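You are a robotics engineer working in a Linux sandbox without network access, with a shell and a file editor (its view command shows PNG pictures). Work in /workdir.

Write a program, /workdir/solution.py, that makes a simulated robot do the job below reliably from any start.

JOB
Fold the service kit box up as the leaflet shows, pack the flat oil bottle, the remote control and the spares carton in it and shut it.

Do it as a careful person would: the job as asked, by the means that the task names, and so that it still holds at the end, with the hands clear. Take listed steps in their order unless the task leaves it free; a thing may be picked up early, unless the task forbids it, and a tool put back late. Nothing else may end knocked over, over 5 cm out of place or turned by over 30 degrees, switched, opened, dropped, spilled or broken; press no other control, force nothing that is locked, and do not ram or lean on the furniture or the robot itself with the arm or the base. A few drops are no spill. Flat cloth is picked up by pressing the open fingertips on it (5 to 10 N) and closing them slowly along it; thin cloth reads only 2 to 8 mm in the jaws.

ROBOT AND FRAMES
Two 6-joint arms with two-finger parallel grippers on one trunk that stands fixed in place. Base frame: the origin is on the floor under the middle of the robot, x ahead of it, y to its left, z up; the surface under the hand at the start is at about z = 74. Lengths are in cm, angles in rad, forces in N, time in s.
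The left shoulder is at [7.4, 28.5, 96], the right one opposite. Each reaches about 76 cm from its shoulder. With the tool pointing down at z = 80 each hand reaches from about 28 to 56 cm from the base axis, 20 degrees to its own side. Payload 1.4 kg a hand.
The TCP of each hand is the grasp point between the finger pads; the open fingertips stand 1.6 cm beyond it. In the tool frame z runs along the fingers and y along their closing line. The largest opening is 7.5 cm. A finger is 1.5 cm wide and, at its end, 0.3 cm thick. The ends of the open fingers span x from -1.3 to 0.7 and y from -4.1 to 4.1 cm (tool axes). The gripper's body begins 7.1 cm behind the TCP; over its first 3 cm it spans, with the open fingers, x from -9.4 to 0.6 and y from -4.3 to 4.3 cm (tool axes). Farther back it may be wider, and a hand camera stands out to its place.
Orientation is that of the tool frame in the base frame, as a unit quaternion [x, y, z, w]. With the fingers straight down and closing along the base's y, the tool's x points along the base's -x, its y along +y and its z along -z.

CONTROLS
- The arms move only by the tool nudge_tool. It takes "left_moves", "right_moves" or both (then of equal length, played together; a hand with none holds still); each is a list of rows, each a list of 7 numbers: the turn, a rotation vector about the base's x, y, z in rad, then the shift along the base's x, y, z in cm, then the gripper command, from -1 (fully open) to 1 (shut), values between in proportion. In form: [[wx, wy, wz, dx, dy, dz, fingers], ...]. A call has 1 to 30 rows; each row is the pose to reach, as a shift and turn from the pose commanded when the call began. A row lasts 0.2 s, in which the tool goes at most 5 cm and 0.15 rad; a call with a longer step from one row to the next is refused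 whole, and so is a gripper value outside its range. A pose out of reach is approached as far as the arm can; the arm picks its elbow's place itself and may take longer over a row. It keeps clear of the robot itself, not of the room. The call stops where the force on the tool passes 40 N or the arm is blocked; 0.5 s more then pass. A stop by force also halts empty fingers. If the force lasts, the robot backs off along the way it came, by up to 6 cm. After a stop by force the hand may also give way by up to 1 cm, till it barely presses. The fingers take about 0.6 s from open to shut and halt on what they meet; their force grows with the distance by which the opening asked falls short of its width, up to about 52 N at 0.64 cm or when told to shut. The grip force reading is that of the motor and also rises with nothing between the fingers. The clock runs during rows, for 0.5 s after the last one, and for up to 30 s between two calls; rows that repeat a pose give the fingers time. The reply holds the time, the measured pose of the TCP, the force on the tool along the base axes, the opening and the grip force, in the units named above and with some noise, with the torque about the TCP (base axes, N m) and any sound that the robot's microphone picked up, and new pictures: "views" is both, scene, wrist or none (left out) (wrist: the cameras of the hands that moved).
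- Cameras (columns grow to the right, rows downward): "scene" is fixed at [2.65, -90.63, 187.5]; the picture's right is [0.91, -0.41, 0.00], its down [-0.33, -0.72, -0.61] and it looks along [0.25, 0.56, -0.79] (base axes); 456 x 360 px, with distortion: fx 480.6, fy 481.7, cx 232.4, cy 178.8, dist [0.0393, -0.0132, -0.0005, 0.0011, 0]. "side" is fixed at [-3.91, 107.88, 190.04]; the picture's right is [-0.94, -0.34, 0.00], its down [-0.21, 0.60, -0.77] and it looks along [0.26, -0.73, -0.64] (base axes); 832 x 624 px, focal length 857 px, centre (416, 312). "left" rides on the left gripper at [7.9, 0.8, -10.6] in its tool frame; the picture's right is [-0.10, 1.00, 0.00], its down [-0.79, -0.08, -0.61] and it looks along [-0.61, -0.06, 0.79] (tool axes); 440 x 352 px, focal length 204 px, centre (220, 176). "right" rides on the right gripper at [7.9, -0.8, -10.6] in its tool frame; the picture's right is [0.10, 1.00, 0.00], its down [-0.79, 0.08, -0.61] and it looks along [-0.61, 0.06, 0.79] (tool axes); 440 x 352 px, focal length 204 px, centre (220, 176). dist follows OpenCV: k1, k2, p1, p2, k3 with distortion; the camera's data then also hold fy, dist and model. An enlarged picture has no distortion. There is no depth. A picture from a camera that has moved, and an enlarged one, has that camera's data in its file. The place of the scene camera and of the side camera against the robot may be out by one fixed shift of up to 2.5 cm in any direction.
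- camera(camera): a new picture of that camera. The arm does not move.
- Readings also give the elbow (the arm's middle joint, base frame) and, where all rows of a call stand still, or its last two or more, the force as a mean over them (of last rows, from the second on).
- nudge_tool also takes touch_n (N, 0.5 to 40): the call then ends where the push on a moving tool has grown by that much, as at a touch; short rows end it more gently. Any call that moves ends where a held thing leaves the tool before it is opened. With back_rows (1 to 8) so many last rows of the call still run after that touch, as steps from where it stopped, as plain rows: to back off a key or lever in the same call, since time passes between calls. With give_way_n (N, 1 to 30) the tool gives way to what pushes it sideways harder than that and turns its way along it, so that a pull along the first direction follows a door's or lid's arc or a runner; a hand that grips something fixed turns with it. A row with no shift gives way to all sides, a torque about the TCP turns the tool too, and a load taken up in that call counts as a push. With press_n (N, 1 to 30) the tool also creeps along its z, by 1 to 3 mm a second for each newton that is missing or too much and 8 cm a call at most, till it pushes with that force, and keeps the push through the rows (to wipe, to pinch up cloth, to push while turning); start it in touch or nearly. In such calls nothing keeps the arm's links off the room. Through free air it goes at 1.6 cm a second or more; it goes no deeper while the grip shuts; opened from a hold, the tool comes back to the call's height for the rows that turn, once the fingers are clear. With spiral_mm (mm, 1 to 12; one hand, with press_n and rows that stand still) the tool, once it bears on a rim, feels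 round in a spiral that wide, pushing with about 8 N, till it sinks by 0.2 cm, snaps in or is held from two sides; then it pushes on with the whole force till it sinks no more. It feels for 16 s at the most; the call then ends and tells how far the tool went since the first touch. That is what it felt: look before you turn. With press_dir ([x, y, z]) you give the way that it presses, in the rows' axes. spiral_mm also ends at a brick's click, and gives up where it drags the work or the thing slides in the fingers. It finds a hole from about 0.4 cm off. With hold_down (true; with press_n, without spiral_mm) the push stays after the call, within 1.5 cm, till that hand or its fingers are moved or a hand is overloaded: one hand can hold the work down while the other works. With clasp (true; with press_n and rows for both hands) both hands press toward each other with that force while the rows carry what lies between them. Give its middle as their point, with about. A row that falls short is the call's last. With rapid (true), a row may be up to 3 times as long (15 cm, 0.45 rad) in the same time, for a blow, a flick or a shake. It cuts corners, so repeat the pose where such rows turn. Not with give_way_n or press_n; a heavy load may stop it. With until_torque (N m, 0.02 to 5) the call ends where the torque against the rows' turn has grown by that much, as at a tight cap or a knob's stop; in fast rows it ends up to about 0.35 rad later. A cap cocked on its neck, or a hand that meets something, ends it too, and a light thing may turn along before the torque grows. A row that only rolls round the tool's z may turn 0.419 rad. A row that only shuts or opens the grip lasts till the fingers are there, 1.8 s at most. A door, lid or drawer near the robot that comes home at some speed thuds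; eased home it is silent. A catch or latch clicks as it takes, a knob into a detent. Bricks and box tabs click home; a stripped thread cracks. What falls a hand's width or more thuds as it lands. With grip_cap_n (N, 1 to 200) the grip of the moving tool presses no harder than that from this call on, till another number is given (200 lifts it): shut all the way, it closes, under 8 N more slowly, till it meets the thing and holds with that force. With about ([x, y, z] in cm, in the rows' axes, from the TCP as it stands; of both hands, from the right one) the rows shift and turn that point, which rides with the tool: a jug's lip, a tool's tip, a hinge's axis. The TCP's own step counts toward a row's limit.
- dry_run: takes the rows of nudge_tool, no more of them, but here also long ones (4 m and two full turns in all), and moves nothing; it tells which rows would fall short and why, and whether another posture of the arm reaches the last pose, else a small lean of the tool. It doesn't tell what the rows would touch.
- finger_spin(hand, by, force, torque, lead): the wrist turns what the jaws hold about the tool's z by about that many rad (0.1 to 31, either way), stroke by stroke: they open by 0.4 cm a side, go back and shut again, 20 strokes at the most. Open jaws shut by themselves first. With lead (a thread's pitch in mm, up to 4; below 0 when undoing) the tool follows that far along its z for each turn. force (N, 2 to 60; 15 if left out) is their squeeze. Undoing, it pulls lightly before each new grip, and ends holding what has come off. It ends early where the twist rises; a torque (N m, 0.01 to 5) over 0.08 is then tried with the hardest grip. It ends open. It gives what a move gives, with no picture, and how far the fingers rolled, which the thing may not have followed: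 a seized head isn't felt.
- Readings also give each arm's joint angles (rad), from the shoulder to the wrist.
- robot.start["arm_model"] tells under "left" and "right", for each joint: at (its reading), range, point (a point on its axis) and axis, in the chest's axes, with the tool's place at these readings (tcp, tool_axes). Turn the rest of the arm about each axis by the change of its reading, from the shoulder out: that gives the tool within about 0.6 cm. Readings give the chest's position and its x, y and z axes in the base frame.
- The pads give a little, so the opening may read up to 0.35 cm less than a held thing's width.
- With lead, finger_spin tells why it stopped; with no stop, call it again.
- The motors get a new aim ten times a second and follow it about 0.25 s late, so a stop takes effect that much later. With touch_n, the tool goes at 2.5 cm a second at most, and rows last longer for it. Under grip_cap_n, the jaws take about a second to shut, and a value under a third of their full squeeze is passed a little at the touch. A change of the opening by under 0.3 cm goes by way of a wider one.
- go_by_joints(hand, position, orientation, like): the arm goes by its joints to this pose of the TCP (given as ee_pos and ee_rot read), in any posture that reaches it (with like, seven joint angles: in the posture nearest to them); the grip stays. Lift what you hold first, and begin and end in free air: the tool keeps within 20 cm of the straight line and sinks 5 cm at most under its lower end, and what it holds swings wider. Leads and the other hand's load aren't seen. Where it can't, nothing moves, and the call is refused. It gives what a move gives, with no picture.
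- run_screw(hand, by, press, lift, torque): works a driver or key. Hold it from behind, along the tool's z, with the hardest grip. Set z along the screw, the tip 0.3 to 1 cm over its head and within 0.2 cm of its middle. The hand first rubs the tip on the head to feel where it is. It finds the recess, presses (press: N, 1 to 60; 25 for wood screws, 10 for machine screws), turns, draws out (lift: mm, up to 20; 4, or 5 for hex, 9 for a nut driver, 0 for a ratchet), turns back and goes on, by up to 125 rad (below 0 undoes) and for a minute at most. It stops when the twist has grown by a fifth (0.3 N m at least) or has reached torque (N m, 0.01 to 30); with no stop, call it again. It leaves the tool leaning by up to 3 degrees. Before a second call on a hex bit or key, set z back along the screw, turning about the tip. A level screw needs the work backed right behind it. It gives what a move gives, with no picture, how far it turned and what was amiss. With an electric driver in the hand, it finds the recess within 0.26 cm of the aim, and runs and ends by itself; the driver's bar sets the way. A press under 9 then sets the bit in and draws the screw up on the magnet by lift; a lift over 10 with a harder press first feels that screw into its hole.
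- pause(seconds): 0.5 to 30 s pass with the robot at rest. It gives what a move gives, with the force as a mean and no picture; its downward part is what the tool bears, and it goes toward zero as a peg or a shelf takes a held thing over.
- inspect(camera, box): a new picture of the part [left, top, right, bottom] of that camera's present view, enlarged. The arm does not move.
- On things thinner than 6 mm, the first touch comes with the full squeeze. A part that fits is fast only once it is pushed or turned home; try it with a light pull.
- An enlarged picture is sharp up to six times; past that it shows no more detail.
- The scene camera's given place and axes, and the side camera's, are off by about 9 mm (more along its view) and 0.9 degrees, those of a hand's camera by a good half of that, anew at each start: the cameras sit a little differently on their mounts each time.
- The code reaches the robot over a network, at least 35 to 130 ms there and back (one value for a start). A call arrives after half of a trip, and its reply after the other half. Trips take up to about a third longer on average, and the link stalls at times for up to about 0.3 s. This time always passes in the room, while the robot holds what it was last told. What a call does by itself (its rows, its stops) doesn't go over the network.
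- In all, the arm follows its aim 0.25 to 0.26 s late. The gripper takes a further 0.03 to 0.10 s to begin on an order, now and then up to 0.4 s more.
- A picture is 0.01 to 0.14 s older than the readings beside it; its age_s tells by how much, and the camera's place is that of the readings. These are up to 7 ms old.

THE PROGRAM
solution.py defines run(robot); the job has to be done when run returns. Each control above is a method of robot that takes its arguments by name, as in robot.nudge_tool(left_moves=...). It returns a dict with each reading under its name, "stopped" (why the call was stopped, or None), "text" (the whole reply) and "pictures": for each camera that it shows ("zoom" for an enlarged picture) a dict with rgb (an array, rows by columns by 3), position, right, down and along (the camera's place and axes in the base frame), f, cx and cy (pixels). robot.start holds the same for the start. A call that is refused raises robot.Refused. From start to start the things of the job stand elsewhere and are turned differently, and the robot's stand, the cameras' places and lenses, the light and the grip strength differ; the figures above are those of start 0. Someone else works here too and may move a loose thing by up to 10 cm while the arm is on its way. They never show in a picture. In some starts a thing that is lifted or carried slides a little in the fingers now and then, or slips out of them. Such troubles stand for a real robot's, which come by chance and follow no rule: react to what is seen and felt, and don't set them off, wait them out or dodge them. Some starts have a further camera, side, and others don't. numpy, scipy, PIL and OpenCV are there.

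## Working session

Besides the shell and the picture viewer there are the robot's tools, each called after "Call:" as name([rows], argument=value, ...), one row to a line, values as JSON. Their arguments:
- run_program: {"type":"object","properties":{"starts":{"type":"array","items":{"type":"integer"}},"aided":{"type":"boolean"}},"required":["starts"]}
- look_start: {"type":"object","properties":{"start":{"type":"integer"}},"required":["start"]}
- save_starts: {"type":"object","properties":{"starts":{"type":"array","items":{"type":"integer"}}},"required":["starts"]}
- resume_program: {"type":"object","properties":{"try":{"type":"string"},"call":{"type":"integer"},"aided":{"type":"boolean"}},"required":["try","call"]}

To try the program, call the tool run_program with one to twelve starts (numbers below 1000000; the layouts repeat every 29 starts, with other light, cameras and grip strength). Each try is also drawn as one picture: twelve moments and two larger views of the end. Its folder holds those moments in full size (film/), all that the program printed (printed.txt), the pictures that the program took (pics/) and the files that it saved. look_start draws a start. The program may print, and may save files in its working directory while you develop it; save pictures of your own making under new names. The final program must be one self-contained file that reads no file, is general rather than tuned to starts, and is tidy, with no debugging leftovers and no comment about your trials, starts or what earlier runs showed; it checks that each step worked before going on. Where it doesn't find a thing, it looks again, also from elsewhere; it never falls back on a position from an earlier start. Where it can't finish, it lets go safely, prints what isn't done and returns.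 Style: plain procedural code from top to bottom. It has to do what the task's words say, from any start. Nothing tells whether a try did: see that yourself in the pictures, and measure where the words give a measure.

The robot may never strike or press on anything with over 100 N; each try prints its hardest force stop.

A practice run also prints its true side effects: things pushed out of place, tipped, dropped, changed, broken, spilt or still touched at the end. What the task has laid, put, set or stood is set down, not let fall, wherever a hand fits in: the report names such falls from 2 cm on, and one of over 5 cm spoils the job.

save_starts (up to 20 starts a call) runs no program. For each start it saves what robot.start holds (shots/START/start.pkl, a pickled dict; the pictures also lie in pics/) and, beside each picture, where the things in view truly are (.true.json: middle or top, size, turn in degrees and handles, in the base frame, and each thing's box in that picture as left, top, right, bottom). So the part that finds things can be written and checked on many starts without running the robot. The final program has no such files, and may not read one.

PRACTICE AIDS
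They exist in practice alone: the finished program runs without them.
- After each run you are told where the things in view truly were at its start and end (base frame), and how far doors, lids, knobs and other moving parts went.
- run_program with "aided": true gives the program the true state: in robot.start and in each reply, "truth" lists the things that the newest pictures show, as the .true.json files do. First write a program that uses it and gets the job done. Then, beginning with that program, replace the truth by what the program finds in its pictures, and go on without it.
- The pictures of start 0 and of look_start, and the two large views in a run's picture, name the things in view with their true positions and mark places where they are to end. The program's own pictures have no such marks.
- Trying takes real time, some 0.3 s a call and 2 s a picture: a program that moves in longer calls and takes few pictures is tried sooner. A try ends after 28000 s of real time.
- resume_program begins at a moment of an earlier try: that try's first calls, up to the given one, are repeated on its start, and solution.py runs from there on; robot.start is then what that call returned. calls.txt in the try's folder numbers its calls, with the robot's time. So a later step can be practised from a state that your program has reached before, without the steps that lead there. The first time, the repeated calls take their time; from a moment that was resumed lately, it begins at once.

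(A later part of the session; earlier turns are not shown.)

```bash
cd /workdir && wc -l dev/p*.py && cat dev/p4_fold.py
```

```text
  269 dev/p1_arm.py
   86 dev/p2_box.py
  362 dev/p2_see.py
  437 dev/p3_setup.py
  422 dev/p4_fold.py
  306 dev/p5_pack.py
   74 dev/p6_job.py
   12 dev/prof.py
 1968 total


# ---------------------------------------------------------------- sliding the box

def passage(target, share):
    """The estimates with the box part of the way to a target (x, y, turn); it turns first."""
    now = S['est']['box']
    return {**S['est'], 'box': now + (target - now) * vec(share, share, min(1.5 * share, 1))}


def crease(name):
    """A point of a panel's crease, its axis, the way the unfolded panel lies from it, and the inner normal there."""
    parent, point, axis, _ = PANELS[name]
    R, t = panel_frames(S['est'])[parent]
    return t + R @ vec(*point, 0), R @ axis, R @ cross(Z, axis), R[:, 2]


def askew(axis, out, tilt, lean, finger):
    """Fingers down across a crease: tilted over it, leaning along it, the given finger on the outside."""
    return turn(axis, tilt) @ turn(out, lean) @ tool_axes(-Z, finger * out)


def slide(target):
    """The hands press on the two ends of the card and slide it to the target."""
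    change = target - S['est']['box']
    steps = 2 + int((np.linalg.norm(change[:2]) + 25 * abs(change[2])) / 3)

    def way(hand, spot, lean, swing):
        places = [origin + axes @ vec(*spot, CARD) for origin, axes in (box_frame(passage(target, k / steps)) for k in range(steps + 1))]
        goals = [aim(p, natural(hand, p, lean, 0, swing), f=-8 * Z) for p in places]
        for a, b in zip(goals, goals[1:]):
            b['f'] = b['f'] + capped(20 * (b['p'] - a['p']), 4)
        return goals

    ways = {}
    for hand, sign in zip(HANDS, (1, -1)):
        ys = (27, 21) if sign * box_dir(0, 1)[1] > 0 else (-12.5, -7, -2)
        spots = [(x, y) for x in (-7, -4, 0, 4, 7) for y in ys if on_box(x, y)[0] > S['edge'] + 3]
        option = choose(way, (spots, (0, 0.2, 0.4, 0.6), (-0.25, 0, 0.25)),
                        lambda hand, spot, lean, swing: 0.01 * abs(spot[0]) - 0.02 * abs(spot[1]) + 0.3 * lean ** 2
                        + 0.1 * abs(swing + 0.25 * sign), (hand,))[1]
        ways[hand] = way(hand, *option)
        say('slide', hand, option[0], option[1:])
    withdraw()
    fly({hand: by_joints(hand, above(hand, ways[hand][0], 7)) for hand in HANDS})
    move(still=2, **{hand: [above(hand, way[0], 0.5), above(hand, way[0], 0.2), way[0]] for hand, way in ways.items()})
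    if max(np.linalg.norm(miss(hand)) for hand in HANDS) > 1.6:
        raise Trouble('the hands did not come down on the card')
    more = {hand: np.zeros(3) for hand in HANDS}
    for k in [*range(1, steps + 1), steps, steps, steps]:
        move(step=0.8, **{hand: {**way[k], 'f': way[k]['f'] + more[hand]} for hand, way in ways.items()}); trace('left'); trace('right')
        for hand in HANDS:
            more[hand] = capped(more[hand] - capped(0.9 * miss(hand) * vec(1, 1, 0), 2), 5)
        if k == steps and max(np.linalg.norm(miss(hand)[:2]) for hand in HANDS) < 0.5:
            break
    move(**{hand: [{'f': np.zeros(3)}, above(hand, way[-1], 7)] for hand, way in ways.items()})
    S['est']['box'] = target.copy()


def drag(target):
    """A hand takes one of the upright side walls and draws the box to the target."""
    def pose(hand, name, place, tilt, lean, finger, share, w=0.0):
        origin, axes = box_frame(passage(target, share))
        _, point, axis, _ = PANELS[name]
        return aim(origin + axes @ vec(point[0], place, 2.2), axes @ askew(axis, cross(Z, axis), tilt, lean, finger), w)

    hand, option = choose(lambda hand, *o: [pose(hand, *o, share) for share in (0, 0.5, 1)],
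                          (upright_sides(), (-3, 0), (0, 0.15, 0.3), np.arange(-0.6, 0.61, 0.15), (1, -1)),
                          lambda hand, name, place, tilt, lean, finger: 0.01 * abs(place) + 0.2 * lean ** 2 + 0.5 * tilt, gap_needed=-9)
    say('drag', hand, option)
    withdraw()
    start = pose(hand, *option, 0, 4.6)
    travel(hand, above(hand, start, 6))
    move(**{hand: start})
    move(still=4, grip_cap_n=30, **{hand: {'w': 0}})
    move(step=1.5, **{hand: [pose(hand, *option, share) for share in np.linspace(0.1, 1, 10)]}); trace(hand)
    settle(hand)
    move(still=2, grip_cap_n=200, **{hand: {'w': 3.4}})
    move(**{hand: above(hand, S['goal'][hand], 6)})
    S['est']['box'] = target.copy()


def upright_sides():
    return [name for name in ('side+', 'side-') if 68 < angle(name) < 105]


# Other work places (x, y, turn) to try in turn when a step is out of reach.
OTHER_PLACES = ((38, -12, 0), (38, -7, 0.06), (37, -10, 0.12), (35, -9, -0.08))


def bring(name=None):
    """Have the box at the work place. For a panel on the robot's side, its crease has to lie over the bench
    and clear of the robot; for one on the far side, within reach and clear of the leaflet."""
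    side = np.round(crease(name)[2][0]) if name else 0
    if side > 0:
        S['place'][0] = min(S['place'][0], 38.5, S['far'][np.abs(MAP_Y) < 28].min() - 17)
    least = {-1: max(S['edge'] + 11.7, 37.5), 0: S['edge'] + 9, 1: S['edge'] + 7.5}[side]
    S['place'][0] = max(S['place'][0], least)
    target = S['place'].copy()
    if S['shifts']:
        x, y, turned = OTHER_PLACES[(S['shifts'] - 1) % len(OTHER_PLACES)]
        target = vec(max(min(x, target[0]), least), y * np.cos(target[2]), target[2] + turned * np.cos(target[2]))
    until(lambda: (np.abs(S['est']['box'] - target) < (1.2, 2.2, 0.09)).all(), None, drag if upright_sides() else slide, target,
          tries=4, insist=False)


# ---------------------------------------------------------------- folding

LENGTH = {'side': 4.82, 'wing': 4.05, 'flap': 3.92, 'inner': 4.64, 'front': 10.1}
# Force (N) at the free edge under which a crease gives way.
YIELD = {'side': 4.7, 'wing': 5.2, 'flap': 7, 'inner': 5.5, 'front': 3}
# Points on the shut fingers, from their tips in tool axes.
SHUT = np.array([(x, side * np.interp(h, (0, 3, 7), (0.25, 0.7, 2.3)), -h) for h in np.arange(0, 7, 0.25)
                 for x in np.linspace(0.5, -0.5 - 0.87 * h, 5) for side in (1, -1)])
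POSTURES = ((-0.15, 0.05, 0.25, 0.45, 0.65), np.arange(-1.8, 1.9, 0.3), (-0.5, -0.25, 0, 0.25, 0.5))


def springs_back(bent):
    """The angle at which a crease comes to rest after it was bent so far."""
    return 0.63 * (bent - 12)


def raised(name):
    """The angle by which a panel's free edge stands up, as seen from its crease."""
    if name != 'front':
        return angle(name)
    R, t = panel_frames(S['est'])['inner']
    at, _, out, up = crease('front')
    edge = t + R @ vec(0, -18.3, 0) - at
    return np.arctan2(edge @ up, edge @ out) / DEG


def break_crease(name, places):
    """One fingertip holds the flat card down inside the crease. The other finger grips the panel's cut edge,
    which sticks to it and comes up as the hand tilts over."""
    at, axis, out, up = crease(name)
    length, need = LENGTH[name.strip('+-')], YIELD[name.strip('+-')]
    inside = 6.7 - length

    def pose(place, lean, finger, tilt, w, press=0.0, share=1.0):
        tip = at + place * box_dir(*np.abs(PANELS[name][2])) - inside * out + CARD / 2 * up
        goal = aim(tip, askew(axis, out, tilt * DEG, lean, finger), w + 0.6, -finger, -press * (Z + 0.24 * out))
        return {**goal, 'w': w, 'e': share * goal['e']}

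    def span(tilt):
        lift = max(0.1 + inside * np.sin(tilt * DEG), 0)
        return np.sqrt(length ** 2 - lift ** 2) + inside * np.cos(tilt * DEG)

    hand, (*option, press, top) = choose(
        lambda hand, *o: [pose(*o[:3], -2, 7.4, o[3]), pose(*o[:3], o[4], 6, o[3])],
        (places, np.arange(-0.2, 0.21, 0.05), (1, -1), (20, 17.5, 15), (30, 21)),
        lambda hand, place, lean, finger, press, top: 0.01 * abs(place - np.mean(places)) + 10 * lean ** 2 - 0.03 * press - 0.005 * top)
    say('break', name, hand, option, press, top)
    withdraw()
    # The outer fingertip has to skim the bench: any higher it misses the edge, any lower it sticks there.
    dip = S['dip'].get(name, -2.9 + 0.7 * out @ outward(hand, at))
    shut = span(top) - 1.8
    travel(hand, above(hand, pose(*option, dip, 7.4), 6))
    for again in (True, False):
        start = pose(*option, dip, 7.4)
        move(grip_cap_n=200, **{hand: [{'f': np.zeros(3), 'w': 7.4}, above(hand, start, 0.7)]})
        settle(hand)
        move(step=0.4, **{hand: [start, pose(*option, dip, 7.4, press, 0.8)]}); trace(hand)
        if not -1.2 < miss(hand)[2] < 1.2:
            raise Trouble('the fingers did not come down on the card')
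        reply = move(still=6, grip_cap_n=2.5 * need, **{hand: {**pose(*option, dip, 6.4, press, 0.8), 'w': shut}}); trace(hand, 'dip %.1f' % dip)
        width, met = reply[hand + '_grip_width'], reply[hand + '_finger_force'] > 3
        sticks = met and not 5.85 < width < 6.72
        dip = S['dip'][name] = dip + (0.8 if sticks else -0.6)
        if met and not sticks or not again:
            break
    off = np.clip(width + 0.1 - span(0), -1, 0.3)
    move(**{hand: [{**pose(*option, tilt, span(tilt) + off, press), 'w': shut} for tilt in np.linspace(0, top, 1 + top // 3)]}); trace(hand)
    call('pause', seconds=2)
    move(step=0.7, **{hand: [pose(*option, top, OPEN, 10), pose(*option, 10, OPEN)]})
    move(grip_cap_n=200, **{hand: above(hand, pose(*option, 10, OPEN), 7)}, views=LAST); trace(hand)
    expect({'top': 10} if name == 'inner' else {name: 16})


def push_over(name, places, spots, force, upto):
    """The other hand holds the card down while a finger gets under a panel's raised edge and takes it over."""
    at, axis, out, up = crease(name)
    length, need = LENGTH[name.strip('+-')], YIELD[name.strip('+-')]
    begin, felt = raised(name), np.zeros(3)
    lap = np.clip(length * np.sin(begin * DEG) - 0.2, 0.5, 1.4)

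    def pose(place, tilt, lean, finger, a, off=0.0):
        ray, normal = turn(axis, a * DEG) @ out, turn(axis, a * DEG) @ up
        f = need * np.clip((a - begin) / max(begin + 5, 14), 0, 1) * normal
        if a < 90:
            tip = length * ray - CARD / 2 * normal - np.interp(a, (45, 80), (lap, 1.4)) * up + off * out
            f = f - np.interp(a, (30, 60, 90), (7.5, 3.5, 0)) * ray
        else:
            tip, f = (length - 1.4) * ray - (CARD / 2 + off) * normal, 1.2 * f + 0.1 * normal
        return aim(at + place * box_dir(*np.abs(PANELS[name][2])) + tip + felt, askew(axis, out, tilt, lean, finger),
                   6.5, finger, f * (off == 0))

    hand, option, hold = choose_pair(
        lambda hand, *o: [pose(*o, begin, 0.9), pose(*o, max(begin, 35)), pose(*o, 90), pose(*o, upto)],
        (places, (-0.06, -0.13, -0.2), np.arange(-0.6, 0.61, 0.15), (1, -1)),
        lambda hand, place, tilt, lean, finger: 0.015 * abs(place - np.mean(places)) + 0.5 * lean ** 2 + 0.3 * tilt,
        spots, force, {name: 90}, {name: upto})
    say('push', name, hand, option, 'hold', held(hold))
    withdraw()
    take_hold(OTHER[hand], hold); trace(OTHER[hand])
    felt += S['felt'].get((name, hand), 0)
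    S['pushed'] = name
    start = pose(*option, begin, 1)
    travel(hand, above(hand, start, 7))
    move(**{hand: above(hand, start, 0.6)})
    settle(hand)
    if begin < 40:
        if begin < 20:
            floor = start['p'] + (on_box(0, 0) - working_tip(start)) * Z
            move(step=0.4, still=2, **{hand: {**start, 'p': floor, 'f': -3 * Z}}); trace(hand)
            felt[2] = np.clip(miss(hand)[2], 0, 0.6)
        edge = pose(*option, begin)
        move(step=0.35, still=2, views=V, **{hand: [pose(*option, begin, 1), {**edge, 'f': -2 * out}, {'f': -5 * out}]}); trace(hand)
        if begin < 20 and miss(hand) @ out < -1.9:
            S['felt'][name, hand] = 0
            raise Trouble('the finger passed over the edge')
        if begin < 28:
            felt += np.clip(miss(hand) @ out, -1, 0.8) * out
            S['felt'][name, hand] = felt
        move(step=0.5, views=V, **{hand: [pose(*option, begin + more) for more in (6, 14, 24)]}); trace(hand)
    else:
        move(**{hand: start})
    last = 136 if 'side' in name else upto
    steps = [a for a in (35, 52, 68, 84, 100, 114, 126, 136, 145) if begin + (30 if begin < 40 else 5) < a < last - 3]
    push(hand, [pose(*option, a) for a in steps if a < 80])
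    push(hand, [pose(*option, a) for a in steps + [last, last] if a > 80], patience=5)
    for a, harder in ((140, 8), (144, 11), (upto, 13)) if upto > last else ():
        goal = pose(*option, a)
        move(step=0.5, still=3, views=V, **{hand: {**goal, 'f': harder * unit(goal['f'])}}); trace(hand)
        if np.linalg.norm(miss(hand)) > 3:
            raise Trouble('the %s hand lost its touch' % hand)
        if miss(hand) @ unit(goal['f']) > 0.8:
            break
    if upto > 100:
        call('pause', seconds=12); trace(OTHER[hand])
    back = np.linspace(upto, 0.55 * upto, 4)[1:]
    move(step=1, views=LAST, **{hand: [pose(*option, a, 0.1) for a in back] + [above(hand, pose(*option, back[-1] - 10, 1), 6)]}); trace(hand)
    let_go(OTHER[hand])
    expect({name: springs_back(upto)})


def fold_panel(name):
    """One step toward a folded panel: off the bench if it lies flat, and else over."""
    sign = 1 if '+' in name else -1
    places = {'side': (-5, -2.5, 0, 2.5, 5), 'wing': (19, 21, 23, 25), 'flap': (-3, 0, 3), 'front': (-2, 0, 2)}[name.strip('+-')]
    flat = LENGTH[name.strip('+-')] * np.sin(min(raised(name), 90) * DEG) < (1 if S.pop('pushed', None) == name else 0.5)
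    S['breaks'] = S['breaks'] + 1 if flat else 0
    S['shifts'] += S['breaks'] in (3, 6)
    bring(name)
    if flat:
        break_crease('inner' if name == 'front' else name, places)
    elif 'side' in name:
        push_over(name, places, spots_at(-sign * vec(0, 2, 4, 5.5), (-3, 0, 3)), 22, 148)
    elif 'wing' in name:
        push_over(name, (22, 25), spots_at(sign * vec(-4, -1, 2), (14.5, 17), (2 * sign, 18), 0.02), 17, 153)
    elif name == 'flap':
        push_over(name, (-5, -3, 0, 3, 5), spots_at((-6.5, -4, 0, 4, 6.5), (19, 21), (0, 22)), 19, 92)
    else:
        push_over(name, places, spots_at((-3, 0, 3), (-1, 1, 3, 5, 7)), 22, 92)


def turn_ear(name):
    """The shut fingers go round the corner and take the ear in with them."""
    bring()
    sx, sy = (1 if '+' in name else -1), (1 if 'rear' in name else -1)
    begin, upto = angle(name), 152
    steps = [a for a in (8, 22, 38, 58, 78, 100, 120, 138) if begin < a < upto] + [upto, upto]
    frames = {a: panel_frames(with_angles({name: a}))[name] for a in (begin, 8, 22, 38, 58, 80, 90, 100, 120, *steps)}

    def touch(R, a):
        """The fingertips' place on the blank, and from there to the point of the fingers that meets the ear."""
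        share = np.clip(a / 70, 0, 1)
        place = vec(sx * (11.3 + 1.7 * share), sy * (13.1 - 1.4 * share), 0)
        points = SHUT @ R.T @ frames[a][0]
        points = points[(np.abs(place + points)[:, :2] < (14.85, 13.8)).all(1)]
        return place, points[points[:, 2].argmax()]

    def pose(hand, lean, roll, swing, a, off=0.0, force=0.0):
        R, (axes, origin) = natural(hand, on_box(sx * 10, sy * 9), lean, roll, swing), frames[a]
        place, lead = touch(R, a)
        return aim(origin + axes @ (place - (CARD / 2 + lead[2] + off) * Z), R, f=force * axes[:, 2])

    def cost(hand, lean, roll, swing):
        R = natural(hand, on_box(sx * 10, sy * 9), lean, roll, swing)
        high = max(abs(sum(touch(R, a))[0]) - 10.15 for a in (8, 22, 38))
        return 0.15 * (lean ** 2 + swing ** 2) + 0.3 * max(high - 2.3, 0) + 0.08 * touch(R, upto)[1][2]

    hand, option, hold = choose_pair(
        lambda hand, *o: [pose(hand, *o, begin, 1.2), pose(hand, *o, 58 if begin < 58 else 100), pose(hand, *o, upto)],
        POSTURES, cost, spots_at(-sx * vec(-4, 0, 4), -sy * vec(-2, 2, 6), price=0.005), 20)
    say('ear', name, hand, option, 'hold', held(hold))
    withdraw()
    take_hold(OTHER[hand], hold)
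    start = pose(hand, *option, begin, 1.2)
    travel(hand, above(hand, start, 6))
    move(**{hand: start})
    push(hand, [pose(hand, *option, a, 0, 1.5) for a in steps], most=6)
    call('pause', seconds=6)
    move(step=1, views=LAST, **{hand: [pose(hand, *option, a, 0.1) for a in (120, 90, 80)] + [above(hand, pose(hand, *option, 80), 6)]}); trace(hand)
    let_go(OTHER[hand])
    expect({name: springs_back(upto)})


def stand_up(name):
    """One fingertip holds the base down while the other finger presses a side wall upright."""
    bring(name)
    at, axis, out, up = crease(name)

    def pose(place, tilt, lean, finger, w, force=0):
        R = askew(axis, out, tilt, lean, finger)
        return aim(at + place * box_dir(0, 1) - 1.5 * out + CARD / 2 * up, R, w, -finger, -force * Z)

    hand, option = choose(lambda hand, *o: [pose(*o, 4.5, 10), above(hand, pose(*o, 4.5), 7)],
                          ((-2, 0, 2), (0.03, 0.1, 0.2, 0.3), np.arange(-0.6, 0.61, 0.15), (1, -1)),
                          lambda hand, place, tilt, lean, finger: 0.01 * abs(place) + 0.4 * lean ** 2 + 0.3 * tilt)
    say('stand', name, hand, option)
    withdraw()
    travel(hand, above(hand, pose(*option, 5), 8))
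    move(**{hand: [pose(*option, 5), pose(*option, 5, 10)]}); trace(hand)
    shut = 1.5 * np.cos(option[1]) - 4.7 * np.sin(option[1]) - 0.2
    move(step=0.5, still=4, grip_cap_n=4, **{hand: pose(*option, max(shut, 0.5), 10)}); trace(hand)
    move(step=0.7, grip_cap_n=200, **{hand: [pose(*option, 4.5, 10), pose(*option, 4.5)]})
    move(views=LAST, **{hand: above(hand, pose(*option, 4.5), 8)}); trace(hand)
    expect({name: 88})


def roll_front():
    """One finger raises the front wall and takes the inner wall over the ears; then both squeeze it home."""
    bring()
    axis, out = box_dir(-1, 0), box_dir(0, -1)
    now = vec(angle('front'), angle('top'), angle('inner'))

    def pose(place, lean, finger, angles, tilt, f, off=0.0):
        angles = np.maximum(angles, now * vec(0, 1, 1))
        R, t = panel_frames(with_angles(dict(zip(('front', 'top', 'inner'), angles))))['inner']
        tip = t + R @ vec(place, np.interp(sum(angles), (100, 150), (-16.0, -17.0)), -CARD / 2) + off * out
        w = np.interp(sum(angles), (80, 110), (2, 5.5))
        if sum(angles) > 190:
            w = (on_box(0, -8.3) - tip) @ out / np.cos(tilt * DEG)
        return aim(tip, askew(axis, out, tilt * DEG, lean, finger), w, -finger, box_dir(0, *f))

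    def straddle(place, lean, finger, y, z, tilt, w, f):
        return aim(on_box(place, y, z), askew(axis, out, tilt * DEG, lean, finger), w, -finger, box_dir(0, *f))

    def way(hand, *o):
        if now[1] + now[2] < 70:
            goals = [pose(*o, now, -25, (0, 0), 3.3), pose(*o, now, -25, (0, 0)),
                     pose(*o, (70, now[1] + 4, now[2] + 4), -22, (1.5, 0)), pose(*o, (87, now[1] + 9, now[2] + 9), -15, (3, -1)),
                     pose(*o, (90, 28, 16), -15, (4, -4)), pose(*o, (90, 52, 20), -15, (3, -6.5))]
        else:
            goals = [straddle(*o, y, 6.3, -25, 7, (f, 0)) for y, f in ((-8.5, 0), (-5, 1.5), (-2.1, 3))]
        return goals + [pose(*o, (90, 72, 22), -15, (2.5, -8)), pose(*o, (90, 90, 26), -15, (2.5, -8)),
                        pose(*o, (90, 95, 38), -12, (3, -8)), pose(*o, (90, 95, 55), -6, (3, -6))]

    def squeeze(*o):
        return [straddle(*o, y, z, 8, w, (2, -3)) for y, z, w in ((-5.5, 2.3, 3.4), (-6.1, 2, 2.1), (-6.7, 1.9, 1.4), (-7.3, 1.9, 0.68))]

    hand, option, hold = choose_pair(lambda hand, *o: way(hand, *o)[::2] + squeeze(*o)[::3],
                                     ((-1.5, 0, 1.5), np.arange(-0.45, 0.46, 0.15), (1, -1)),
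                                     lambda hand, place, lean, finger: 0.01 * abs(place) + 0.5 * lean ** 2,
                                     spots_at((-3, 0, 3), (1, 3, 5, 7)), 22)
    say('roll', hand, option, 'hold', held(hold))
    goals = way(hand, *option)
    withdraw()
    take_hold(OTHER[hand], hold); trace(OTHER[hand])
    travel(hand, above(hand, goals[0], 5))
    move(views=V, **{hand: goals[0]}); trace(hand)
    push(hand, goals[1:], gain=0.4)
    S['clicked'] = False
    for goal in squeeze(*option):
        move(step=0.5, still=3, views=V, **{hand: goal}); trace(hand)
    for stroke in range(3):
        if stroke and not S['clicked']:
            move(still=2, **{hand: {**straddle(*option, -7, 2, 8, 1.6, (1, 0))}})
            move(step=0.7, **{hand: straddle(*option, -7, 3, 8, 1.6, (1, 0))}); trace(hand)
        for cap, down in ((9, 3), (12, 10), (16, 16), (20, 22), (12, 22)):
            if not S['clicked']:
                move(step=0.5, still=4, grip_cap_n=cap, views=V, **{hand: {'w': 0, 'f': box_dir(0, 1, -down)}}); trace(hand)
    move(still=2, grip_cap_n=200, **{hand: {'w': 3, 'f': np.zeros(3)}})
    move(views=LAST, **{hand: above(hand, S['goal'][hand], 9)}); trace(hand)
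    let_go(OTHER[hand])
    expect({'front': 90, 'top': 80, 'inner': 99})


def raise_back():
    """One hand takes the flap and lifts the lid and the back wall by it."""
    bring()
    begin = max(angle('back'), 0)
    frames = {a: panel_frames(with_angles({'back': max(a, begin)}))['flap'] for a in range(0, 91, 10)}

    def pose(hand, place, lean, finger, first, top, a, w=0.0, force=0.0):
        axes, origin = frames[a]
        tilt = max(first, angle('flap') - 90 + a)
        return aim(origin + axes @ vec(place, 29.4, 0), askew(box_dir(1, 0), box_dir(0, 1), tilt * DEG, lean, finger), w,
                   f=force * turn(box_dir(1, 0), a * DEG) @ box_dir(0, 0.5, 1))

    hand, option, hold = choose_pair(
        lambda hand, *o: [pose(hand, *o, a) for a in (0, o[-1], 30)],
        ((-4, 0, 4), np.arange(-0.6, 0.61, 0.15), (1, -1), (-30, -22), (60, 70, 80, 90)),
        lambda hand, place, lean, finger, first, top: 0.005 * abs(place) + 0.3 * lean ** 2 + 0.003 * (first - top),
        spots_at((-4, 0, 4), (-3, 0)), 16)
    say('raise', hand, option, 'hold', held(hold))
    withdraw()
    take_hold(OTHER[hand], hold)
    start, top = pose(hand, *option, 0, 4), option[-1]
    start['p'] = start['p'] + box_dir(0, 0.5, 0.6)
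    travel(hand, {**start, 'p': start['p'] - 6 * start['R'][:, 2]})
    move(**{hand: start}); trace(hand)
    move(still=5, grip_cap_n=25, **{hand: pose(hand, *option, 0)}); trace(hand)
    move(step=1.2, **{hand: [pose(hand, *option, a, 0, 1.5) for a in range(10, top + 1, 10)]}); trace(hand)
    call('pause', seconds=8)
    move(step=1.2, **{hand: [pose(hand, *option, a) for a in range(top - 10, top // 2 - 5, -10)]}); trace(hand)
    move(still=2, grip_cap_n=200, **{hand: {'w': 4}})
    away = S['goal'][hand]['p'] - 5 * S['goal'][hand]['R'][:, 2]
    move(views=LAST, **{hand: [{'p': away}, {'p': away + 3 * Z}]}); trace(hand)
    let_go(OTHER[hand])
    expect({'back': 0.3 * top})
```

```bash
cd /workdir && cat dev/p3_setup.py dev/p6_job.py
```

```text
# ---------------------------------------------------------------- getting about

def by_joints(hand, goal, via=5, start=None):
    """Goals along the joint-space line from the present goal."""
    start = start or S['goal'][hand]
    ends = [solve_arm(hand, g['p'] - TIP * g['R'][:, 2], g['R'])[0] for g in (start, {**start, **goal})]
    way = []
    for share in np.linspace(0, 1, via + 1)[1:]:
        p, R = chain(hand, ends[0] + share * (ends[1] - ends[0]))[:2]
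        way.append({**goal, 'p': p + TIP * R[:, 2], 'R': R})
    return way


def outward(hand, p):
    """Level direction from the shoulder to a point."""
    return unit((p - SHOULDER[hand]) * vec(1, 1, 0))


def natural(hand, p, lean=0.0, roll=0.0, swing=0.0):
    """Fingers down at p, leaning away from the shoulder and to its left, rolled about their axis."""
    out = outward(hand, p)
    left = cross(Z, out)
    return turn(left, -lean) @ turn(out, swing) @ tool_axes(-Z, left) @ turn(Z, roll)


def rest(hand):
    p = SHOULDER[hand] + vec(24, 2 if hand == 'left' else -2, -2)
    return {'p': p, 'R': natural(hand, p), 'f': np.zeros(3)}


def room(hand, goal):
    return solve_arm(hand, goal['p'] - TIP * goal['R'][:, 2], goal['R'])[1]


def viewpoint(hand, target, roll, swing, height):
    """A goal from which the hand's camera has the target a little above the fingertips in its picture."""
    best = None
    for lean in np.arange(-0.3, 0.71, 0.1):
        p = target + height * Z
        for _ in range(3):
            R = natural(hand, p, lean, roll, swing)
            eye, sight = R @ vec(7.9, 0, -12.2), R @ vec(-0.45, 0, 0.89)
            p = target + sight * (height + eye[2]) / sight[2] - eye
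        goal = {'p': p, 'R': R, 'w': OPEN}
        score = min(room(hand, goal), 0.2) * 5 - abs(lean) * 0.3
        if best is None or score > best[0]:
            best = score, goal
    return best[1]


def survey():
    """Both hands look at the flat blank from several postures."""
    views = []
    for hand in HANDS:
        move(step=4, **{OTHER[hand]: by_joints(OTHER[hand], rest(OTHER[hand]))})
        for roll, swing, height, y in ((0, 0, 18, 7), (1.2, 0.25, 11, 2), (0.2, -0.35, 9, 10), (-1.2, -0.1, 14, 7), (-0.4, 0.35, 9, 0)):
            goal = viewpoint(hand, on_box(0, y), roll, swing, height)
            if room(hand, goal) > 0.03:
                reply = move(step=4, views='wrist', **{hand: by_joints(hand, goal)})
                views.append(take_view(hand, reply['pictures'][hand]))
    agree = calibrate(views)
    for hand in HANDS:
        S['goal'][hand]['p'], S['goal'][hand]['R'] = hand_pose(hand)
    return agree


# Corners of the gripper's body and of the camera, and balls round them, from the fingertips in tool axes.
HULL = np.array([(x, y, z) for x in (-9.4, 0.6) for y in (-4.3, 4.3) for z in (-8.7, -14)]
                + [(x, y, z) for x in (6, 10) for y in (-3, 3) for z in (-11.5, -15)])
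BODY = np.array([(-2, 2, -10.5, 3), (-2, -2, -10.5, 3), (-7, 2, -10.5, 3), (-7, -2, -10.5, 3), (-4.8, 0, -14, 5.8),
                 (3, 0, -13, 1.5), (8.3, 0, -12.7, 2.5)])
FINGER = np.array([(0, 0.1, -0.3, 0.5), (-0.3, 0.2, -1.5, 0.8), (-1.3, 0.2, -1.8, 0.6), (-0.3, 0.3, -3, 0.8), (-1.4, 0.3, -3, 0.7),
                   (-2.5, 0.3, -3.2, 0.7), (-0.6, 0.7, -5, 1.1), (-2.3, 0.7, -5, 1), (-3.9, 0.7, -5, 1), (-1, 1.2, -7, 1.5),
                   (-3.5, 1.2, -7, 1.5), (-5.7, 1.2, -7, 1.5), (-7.9, 1.2, -7.3, 1.4)])
FOREARM = (6.8, 6, 6, 8, 10.3, 10.8)


def arm_balls(hand, goal, commanded=False):
    """Middles and radii of balls that hold the arm at a goal, or at the command that gives the goal's force.
    The robot keeps its arms apart by their commands, so the forearm counts at both."""
    q = joints_of(hand, goal)
    poses = chain(hand, q), chain(hand, q + torques(hand, q, goal) / STIFF)
    p, R = poses[commanded][:2]
    arm = [point for _, _, at, _ in poses for point in (at[4], *np.linspace(at[3], at[2], 5))]
    finger = FINGER + vec(0, goal['w'] / 2, 0, 0)
    tool = np.vstack([BODY, finger, finger * vec(1, -1, 1, 1)])
    return np.vstack([p + (tool[:, :3] + TIP * Z) @ R.T, arm]), np.r_[tool[:, 3], FOREARM, FOREARM]


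def card_balls(*changes):
    """Small balls all over those parts of the card that stand up, now and with the given angles changed."""
    points = [np.full((1, 3), 999.0)]
    for change in ({},) + changes:
        for name, (R, t) in panel_frames(with_angles(change)).items():
            low, high = np.min(PANELS[name][3], 0), np.max(PANELS[name][3], 0)
            grid = np.meshgrid(*[np.linspace(a, b, int(b - a) + 2) for a, b in zip(low, high)], [0])
            points.append(np.reshape(grid, (3, -1)).T @ R.T + t)
    points = np.vstack(points)
    points = points[points[:, 2] > S['est']['table'][0] + 1.5]
    return points, np.full(len(points), 0.3)


def gap(a, b):
    return (cdist(a[0], b[0]) - a[1][:, None] - b[1]).min()


def away_from(balls, point):
    """The balls apart from those level with a point or below it that lie close by."""
    keep = (np.linalg.norm(balls[0] - point, axis=1) > 6) | (balls[0][:, 2] > point[2] + 0.3)
    return balls[0][keep], balls[1][keep]


def swept(hand, goals):
    balls = [arm_balls(hand, goal) for goal in goals] + [arm_balls(hand, goal, True) for goal in goals if np.any(goal['f'])]
    return tuple(map(np.concatenate, zip(*balls)))


def margin(hand, goal):
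    """Room to the joint limits, the bench, the leaflet and the robot's own stand; above 0 the goal can be used."""
    q, left = solve_arm(hand, goal['p'] - TIP * goal['R'][:, 2], goal['R'])
    if left < 0.03:
        return left - 0.03
    p, _, at, _ = chain(hand, q)
    if np.any(goal['f']):
        aim = q + torques(hand, q, goal) / STIFF
        left = min(left, (aim - LOW).min(), (HIGH - aim).min(), (11.8 - np.linalg.norm(chain(hand, aim)[0] - p)) / 10)
    hull = goal['p'] + HULL @ goal['R'].T
    points, radius = np.vstack([hull, at[3:5]]), np.r_[np.full(len(hull), 1.5), 4.3, 4.3]
    stand = np.maximum.reduce([points[:, 0] - 16.3, points[:, 2] - 90.5, np.abs(points[:, 1]) - 42]) - radius
    heights = hull[:, 2] - S['est']['table'][0]
    leaflet = np.interp(hull[:, 1], MAP_Y, S['far']) + 0.35 * heights - hull[:, 0] - 1.5
    return min(left - 0.03, stand.min() / 20, (heights.min() - 1) / 20, leaflet.min() / 10)


def ranked(hand, way, options, cost):
    """The options whose way(hand, *option) the hand can follow, as (merit, option, goals), best first."""
    found = []
    for option in itertools.product(*options):
        goals, least = way(hand, *option), 0.2
        for goal in goals:
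            least = min(least, margin(hand, goal))
            if least < 0:
                break
        else:
            found.append((least - cost(hand, *option), option, goals))
    return sorted(found, key=lambda f: -f[0])


def choose(way, options, cost, hands=HANDS, gap_needed=0):
    """The hand and the options that suit a way best and keep its body off the card."""
    card = card_balls()
    found = [(*f, hand) for hand in hands for f in ranked(hand, way, options, cost)]
    for _, option, goals, hand in sorted(found, key=lambda f: -f[0]):
        if all(gap(arm_balls(hand, goal), away_from(card, goal['p'])) > gap_needed for goal in goals):
            return hand, option
    raise OutOfReach('no hand can reach the work')


def aim(tip, R, w=0.0, finger=0, f=(0, 0, 0)):
    """The goal that puts one fingertip (1 or -1; 0 for their middle) at tip."""
    return {'p': tip - finger * w / 2 * R[:, 1], 'R': R, 'w': w, 'e': finger * w / 2, 'f': vec(*f)}


def above(hand, goal, height):
    """A goal raised, and leant outward as far as the arm needs for that."""
    p = goal['p'] + height * Z
    tries = [{**goal, 'p': p, 'R': turn(cross(outward(hand, p), Z), lean) @ goal['R'], 'f': np.zeros(3)}
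             for lean in np.arange(0, 0.5, 0.06)]
    return next((g for g in tries if room(hand, g) > 0.04), tries[0])


def choose_pair(way, options, cost, spots, force, *changes):
    """A hand and options for the work, and the goal with which the other hand holds the card down meanwhile.
    spots lists (price, point) where it may do so."""
    def holding(hand, spot, lean, roll, swing):
        return [aim(spots[spot][1], natural(hand, spots[spot][1], lean, roll, swing), f=-share * force * Z)]

    best, card = (-np.inf, None), card_balls(*changes)
    spots = [spot for spot in spots if spot[1][0] > S['edge'] + 2]
    ways = {hand: ranked(hand, way, options, cost)[:40] for hand in HANDS}
    for share, hand in itertools.product((1, 0.82), HANDS):
        works = ways[hand] if share == 1 or best[1] is None else []
        holds = works and ranked(OTHER[hand], holding,
                                 (range(len(spots)), (-0.15, 0.05, 0.25, 0.45, 0.7), np.arange(-1.6, 1.7, 0.8), (-0.5, -0.25, 0, 0.25, 0.5)),
                                 lambda hand, spot, lean, roll, swing: spots[spot][0] + 0.4 * (lean ** 2 + swing ** 2))
        holds = [(h[0], h[2][0], arm_balls(OTHER[hand], h[2][0])) for h in holds]
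        holds = [h for h in holds if gap(h[2], away_from(card, h[1]['p'])) > 1]
        for merit, option, goals in works:
            busy = swept(hand, goals + [above(hand, goals[0], 7), above(hand, goals[-1], 7)])
            for worth, hold, still in holds:
                if merit + worth <= best[0]:
                    break
                free = gap(busy, still)
                if free > 1.5 and merit + worth + min(free - 4, 0) / 20 > best[0]:
                    best = merit + worth + min(free - 4, 0) / 20, (hand, option, hold); S['_free'] = free
    if best[1] is None:
        raise OutOfReach('the two hands cannot reach the work together')
    return best[1]


def joints_of(hand, goal):
    return solve_arm(hand, goal['p'] - TIP * goal['R'][:, 2], goal['R'])[0]


def route(hand, now, goal, other):
    """The best of a few ways through free air, and how clear it keeps of the other arm's balls."""
    a, b, home = joints_of(hand, now), joints_of(hand, goal), joints_of(hand, rest(hand))
    floor = min(now['p'][2], goal['p'][2]) - 1
    mix = lambda q, r, joints: np.where(np.isin(np.arange(6), joints), r, q)
    best = None
    for stops in ([], [mix(a, b, [5])], [mix(b, a, [5])], [mix(home, a, [5]), mix(home, b, [5])],
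                  [mix(a, home, [1, 2, 3]), mix(b, home, [1, 2, 3])], [mix(a, home, [0]), mix(b, home, [0])]):
        way = []
        for q, r in zip([a] + stops, stops + [b]):
            for share in np.linspace(0, 1, 2 + int(np.abs((r - q) * vec(7, 7, 6, 4, 4, 3)).max()))[1:]:
                p, R = chain(hand, q + share * (r - q))[:2]
                way.append(above(hand, {**goal, 'p': p + TIP * R[:, 2], 'R': R}, max(floor - (p + TIP * R[:, 2])[2], 0)))
        way[-1] = goal
        clear = gap(swept(hand, way), other) - 9 * (min(margin(hand, g) for g in way) < -0.03)
        if best is None or clear > best[0] + 0.1:
            best = clear, way
        if clear > 1.5:
            break
    return best


def over_card(hand, way):
    """The goals, raised where the card stands high near them."""
    card, raised = card_balls()[0], []
    for goal in way:
        top = card[np.linalg.norm(card[:, :2] - goal['p'][:2], axis=1) < 9, 2].max(initial=0)
        raised.append(above(hand, goal, max(top + 2.2 - goal['p'][2], 0)))
    return raised


def fly(ways, views=None):
    """Lead the hands along their ways through free air, and over whatever card stands up."""
    ways = {hand: over_card(hand, [S['goal'][hand]] + way) + way[-1:] for hand, way in ways.items()}
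    for hand, way in ways.items():
        ways[hand] = [b for a, b in zip([S['goal'][hand]] + way, way) if np.linalg.norm(a['R'] - b['R']) + np.linalg.norm(a['p'] - b['p']) > 0.05] or way[-1:]
    reply = move(step=4.5, views=views, **ways)
    for hand, way in ways.items():
        if 'held thing' in (reply['stopped'] or '') and S.get('carrying'):
            raise Trouble('what the %s hand held has slipped out' % hand)
        if reply['stopped'] or np.linalg.norm(miss(hand)) > 1.5:
            say('fly', hand, miss(hand))
            resume_from_readings(hand)
            reply = move(views=views, **{hand: [above(hand, S['goal'][hand], 2), way[-1]]})
            if reply['stopped'] or np.linalg.norm(miss(hand)) > 1.5:
                resume_from_readings(hand)
                raise Trouble('the %s hand did not get through' % hand)
    return reply


def travel(hand, goal, views=None):
    """Through free air to a goal, clear of the other arm."""
    now = {**S['goal'][hand], 'f': np.zeros(3)}
    clear, way = route(hand, now, {**now, **goal}, arm_balls(OTHER[hand], S['goal'][OTHER[hand]]))
    if clear < 0: say('route', hand, clear)
    return fly({hand: way}, views)


def withdraw():
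    """The hands go back to their resting places together, keeping their rolls.
    After a stop or a move that fell short, a command is known only roughly, so it is set anew there."""
    ways = {}
    for hand in HANDS:
        p, R = chain(hand, np.r_[joints_of(hand, rest(hand))[:5], joints_of(hand, S['goal'][hand])[5]])[:2]
        if np.linalg.norm(p + TIP * R[:, 2] - S['goal'][hand]['p']) > 1:
            ways[hand] = by_joints(hand, {'p': p + TIP * R[:, 2], 'R': R, 'f': np.zeros(3)})
    if ways:
        fly(ways)
    for hand in HANDS:
        off = S['want'][hand] + S['trim'][hand] - read_joints(hand, S['reply'])
        if S['astray'].pop(hand, False) or np.abs(off[:4]).max() > 0.02:
            p, R = S['cmd'][hand]
            call('go_by_joints', hand=hand, position=p.tolist(), orientation=Rotation.from_matrix(R).as_quat().tolist(),
                 like=list(S['reply'][hand + '_joint angles']))
            S['trim'][hand] = np.zeros(6)


def back_off(hand, length):
    """Let the force go and draw the hand back along its fingers."""
    goal = S['goal'][hand]
    move(**{hand: [{'f': np.zeros(3)}, above(hand, {**goal, 'p': goal['p'] - length * goal['R'][:, 2]}, 0)]})


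def release():
    """After a mishap: stop pushing, set down what is held, let go and lift both hands."""
    for hand in HANDS:
        p, R = hand_pose(hand)
        width = S['reply'][hand + '_grip_width']
        move(**{hand: {'p': p, 'R': R, 'f': np.zeros(3)}})
        if S.get('carrying') == hand and width > 1.5:
            move(step=1, touch_n=8, **{hand: above(hand, S['goal'][hand], S['est']['table'][0] + 0.5 - p[2])})
        move(still=2, grip_cap_n=200, **{hand: {'w': min(width + 1.5, OPEN) if width > 0.1 else 0}})
    S['carrying'] = None
    for hand in sorted(HANDS, key=lambda hand: -S['goal'][hand]['p'][2]):
        low = S['est']['table'][0] + 13 - S['goal'][hand]['p'][2]
        if low > 0:
            move(**{hand: above(hand, S['goal'][hand], low)})


def fingertip(hand):
    """Where the fingertip that does the work is."""
    p, R = hand_pose(hand)
    return p + S['goal'][hand]['e'] * R[:, 1]


def working_tip(goal):
    return goal['p'] + goal['e'] * goal['R'][:, 1]


def lacking(hand):
    """How far the working fingertip is short of its goal, and the force that would make that up in free air."""
    goal = S['goal'][hand]
    short = working_tip(goal) - fingertip(hand)
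    lever = np.column_stack([torques(hand, S['want'][hand], {**goal, 'f': d}) for d in np.eye(3)])
    return short, np.linalg.solve(100 * lever.T @ (lever / STIFF[:, None]), short)


def capped(v, most):
    return v * min(1, most / (np.linalg.norm(v) + 1e-9))


def push(hand, goals, most=14, gain=0.6, patience=0):
    """Along the goals one by one, adding to their forces what the fingertip turns out to need.
    With patience it pushes on harder where it sticks, so many times at most, and leaves out goals that it has passed."""
    more, goals, watchful = np.zeros(3), list(goals), patience > 0
    while goals:
        goal = goals.pop(0)
        if move(step=0.7, views=V, **{hand: {**goal, 'f': capped(goal['f'] + more, most)}})['stopped']:
            raise Trouble('the %s hand was stopped while pushing' % hand)
        short, force = lacking(hand)
        trace(hand)
        if np.linalg.norm(short) > 3.8:
            move(**{hand: {'f': np.zeros(3)}})
            raise Trouble('the %s hand lost its touch' % hand)
        more = S['goal'][hand]['f'] - goal['f'] + gain * force
        if patience and short @ unit(goal['f']) > 0.45:
            goals, more, patience = [goal] + goals, more + 0.7 * unit(goal['f']), patience - 1
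        while watchful and len(goals) > 2 and (working_tip(goals[0]) - fingertip(hand)) @ goals[0]['f'] < 0:
            goals.pop(0)


def take_hold(hand, hold):
    travel(hand, above(hand, hold, 7))
    move(still=2, **{hand: [above(hand, hold, 0.5), above(hand, hold, 0.2), hold]})
    if np.linalg.norm(miss(hand)) > 1.6:
        raise Trouble('the %s hand did not come down on the card' % hand)


def let_go(hand):
    move(**{hand: [{'f': np.zeros(3)}, above(hand, S['goal'][hand], 7)]})


def spots_at(xs, ys, best=(0, 0), price=0.01):
    """Places on the card to hold it down at, dearer the farther they lie from the best one."""
    return [(price * np.hypot(x - best[0], y - best[1]), on_box(x, y, CARD)) for x in xs for y in ys]


# ---------------------------------------------------------------- looking

LOOKOUTS = ((26, 22, 0.1, 0), (36, 24, 0.25, 0))
MORE_LOOKOUTS = ((24, 40, 0.2, 0.6), (38, 34, 0.5, 0.3), (36, 13, 0.3, 0), (44, 18, 0.55, 0))


def wrist_views(reply):
    return [take_view(hand, pic) for hand, pic in reply['pictures'].items() if hand in HANDS]


def look_around(stations):
    """Both hands look over the bench from stations (x, y to the hand's own side, lean, turn outward)."""
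    views = []
    for x, y, lean, swing in stations:
        ways = {}
        for hand, sign in zip(HANDS, (1, -1)):
            R = turn(Z, sign * swing) @ turn(Y, -lean) @ tool_axes(-Z, Y)
            ways[hand] = by_joints(hand, {'p': vec(x, sign * y, S['est']['table'][0] + 27), 'R': R, 'w': 0.0})
        views += wrist_views(fly(ways, 'wrist'))
    return views


def look_along():
    """The hands look along the box from its two ends."""
    ways = {}
    for end, y in ((-1, -18), (1, 32)):
        def way(hand, back, lean):
            R = tool_axes(box_dir(0, -0.3 * end, -1) + lean * X, box_dir(end, 0))
            return over_card(hand, [{'p': on_box(0, y, 22) - back * X, 'R': R, 'w': 0.0, 'f': np.zeros(3)}])

        hand = 'left' if box_dir(0, end)[1] > 0 else 'right'
        found = ranked(hand, way, ((0, 5, 10, 15), (0, 0.25, 0.5)), lambda hand, back, lean: 0.05 * back + lean)
        if found:
            ways[hand] = by_joints(hand, found[0][2][0])
    return wrist_views(fly(ways, 'wrist')) if ways else look_around(LOOKOUTS)


def observe(name=None):
    """Look at the box until the estimates agree with what is seen, if need be from farther off."""
    lost = False
    for _ in range(4):
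        before = S['est']
        withdraw()
        S['views'] = look_around(LOOKOUTS) if lost else look_along()
        lost = track(S['views'], name).max() < 0.3
        if lost:
            S['est'] = before
        elif np.linalg.norm(S['est']['box'][:2] - before['box'][:2]) < 4:
            return
    raise Trouble('the box is not to be made out')


def attempt(step, *args):
    """Do a step; after a mishap let go. Where it was out of reach, the work place shifts."""
    try:
        step(*args)
        return True
    except Trouble as why:
        print('Trying again, because %s.' % why)
        say('TROUBLE', why)
        S['shifts'] += isinstance(why, OutOfReach)
        release()
        return False


def until(done, name, step, *args, tries=5, insist=True):
    """Do a step, look at what came of it, and go on till it has worked. name is the panel that it bends."""
    while not done() and tries:
        tries -= 1
        attempt(step, *args)
        if not attempt(observe, name):
            observe(name)
    if insist and not done():
        raise GivenUp('%s did not work' % ' '.join([step.__name__.replace('_', ' ')] + [a for a in args if isinstance(a, str)]))


# ---------------------------------------------------------------- the job

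def find_everything():
    views = []
    for stations in (LOOKOUTS, MORE_LOOKOUTS, LOOKOUTS):
        withdraw()
        views += look_around(stations)
        withdraw()
        if find_blank(views[-2 * len(stations):]) and np.median(survey()) > 0.4:
            break
    else:
        raise Trouble('the flat box is not to be made out')
    map_bench(views)
    for name in ITEMS:
        S['views'] = views
        seek(name)
    observe()


def make_room():
    S['place'] = choose_place()
    say('place', S['place'], 'edge', S['edge'], 'far', S['far'].min())
    for name in ITEMS:
        until(lambda: S['items'][name] is not None and free_place(name) is None, None, park, name)


def fold_box():
    for name in sorted(('side+', 'side-'), key=lambda name: crease(name)[2][0]):
        until(lambda: angle(name) > 80, name, fold_panel, name, tries=9)
        until(lambda: angle(name) > 85, name, fold_panel, name, tries=2, insist=False)
    for name in ('ear+', 'ear-', 'rear+', 'rear-'):
        until(lambda: angle(name) > 76, name, turn_ear, name)
    for name in ('side+', 'side-'):
        until(lambda: angle(name) > 84.5, name, stand_up, name, tries=2, insist=False)
    until(lambda: raised('front') > 30, 'front', fold_panel, 'front', tries=9)
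    for name in ('side+', 'side-'):
        until(lambda: angle(name) > 84.5, name, stand_up, name, tries=2, insist=False)
    until(lambda: angle('front') > 80 and angle('top') + angle('inner') > 160, 'front', roll_front)
    for name in ('rear+', 'rear-'):
        until(lambda: angle(name) > 78, name, turn_ear, name)
    for name, least in (('wing+', 84), ('wing-', 84), ('flap', 35)):
        until(lambda: angle(name) > least, name, fold_panel, name, tries=9)
    until(lambda: angle('back') + angle('lid') > 13, 'lid', raise_back)


def pack_box():
    for name in ITEMS:
        until(lambda: packed(name), None, pack, name, tries=8)


def shut_box():
    until(lambda: angle('back') > 80 and angle('back') + angle('lid') > 172, 'lid', shut_lid, tries=TRIES)


def job(robot):
    start_estimates(robot.start)
    start_arms(robot)
    steps = [('finding the box and the things', find_everything), ('making room', make_room),
             ('folding the box', fold_box), ('packing it', pack_box), ('shutting it', shut_box)]
    try:
        while steps:
            steps[0][1]()
            steps.pop(0)
        withdraw()
        print('The box is folded, packed and shut.')
    except (Trouble, GivenUp) as why:
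        print('Stopped because %s. Not done: %s.' % (why, ', '.join(step[0] for step in steps)))
        say('STOPPED', why)
        try:
            release()
        except Trouble as why:
            print('The hands are not clear, because %s.' % why)
```

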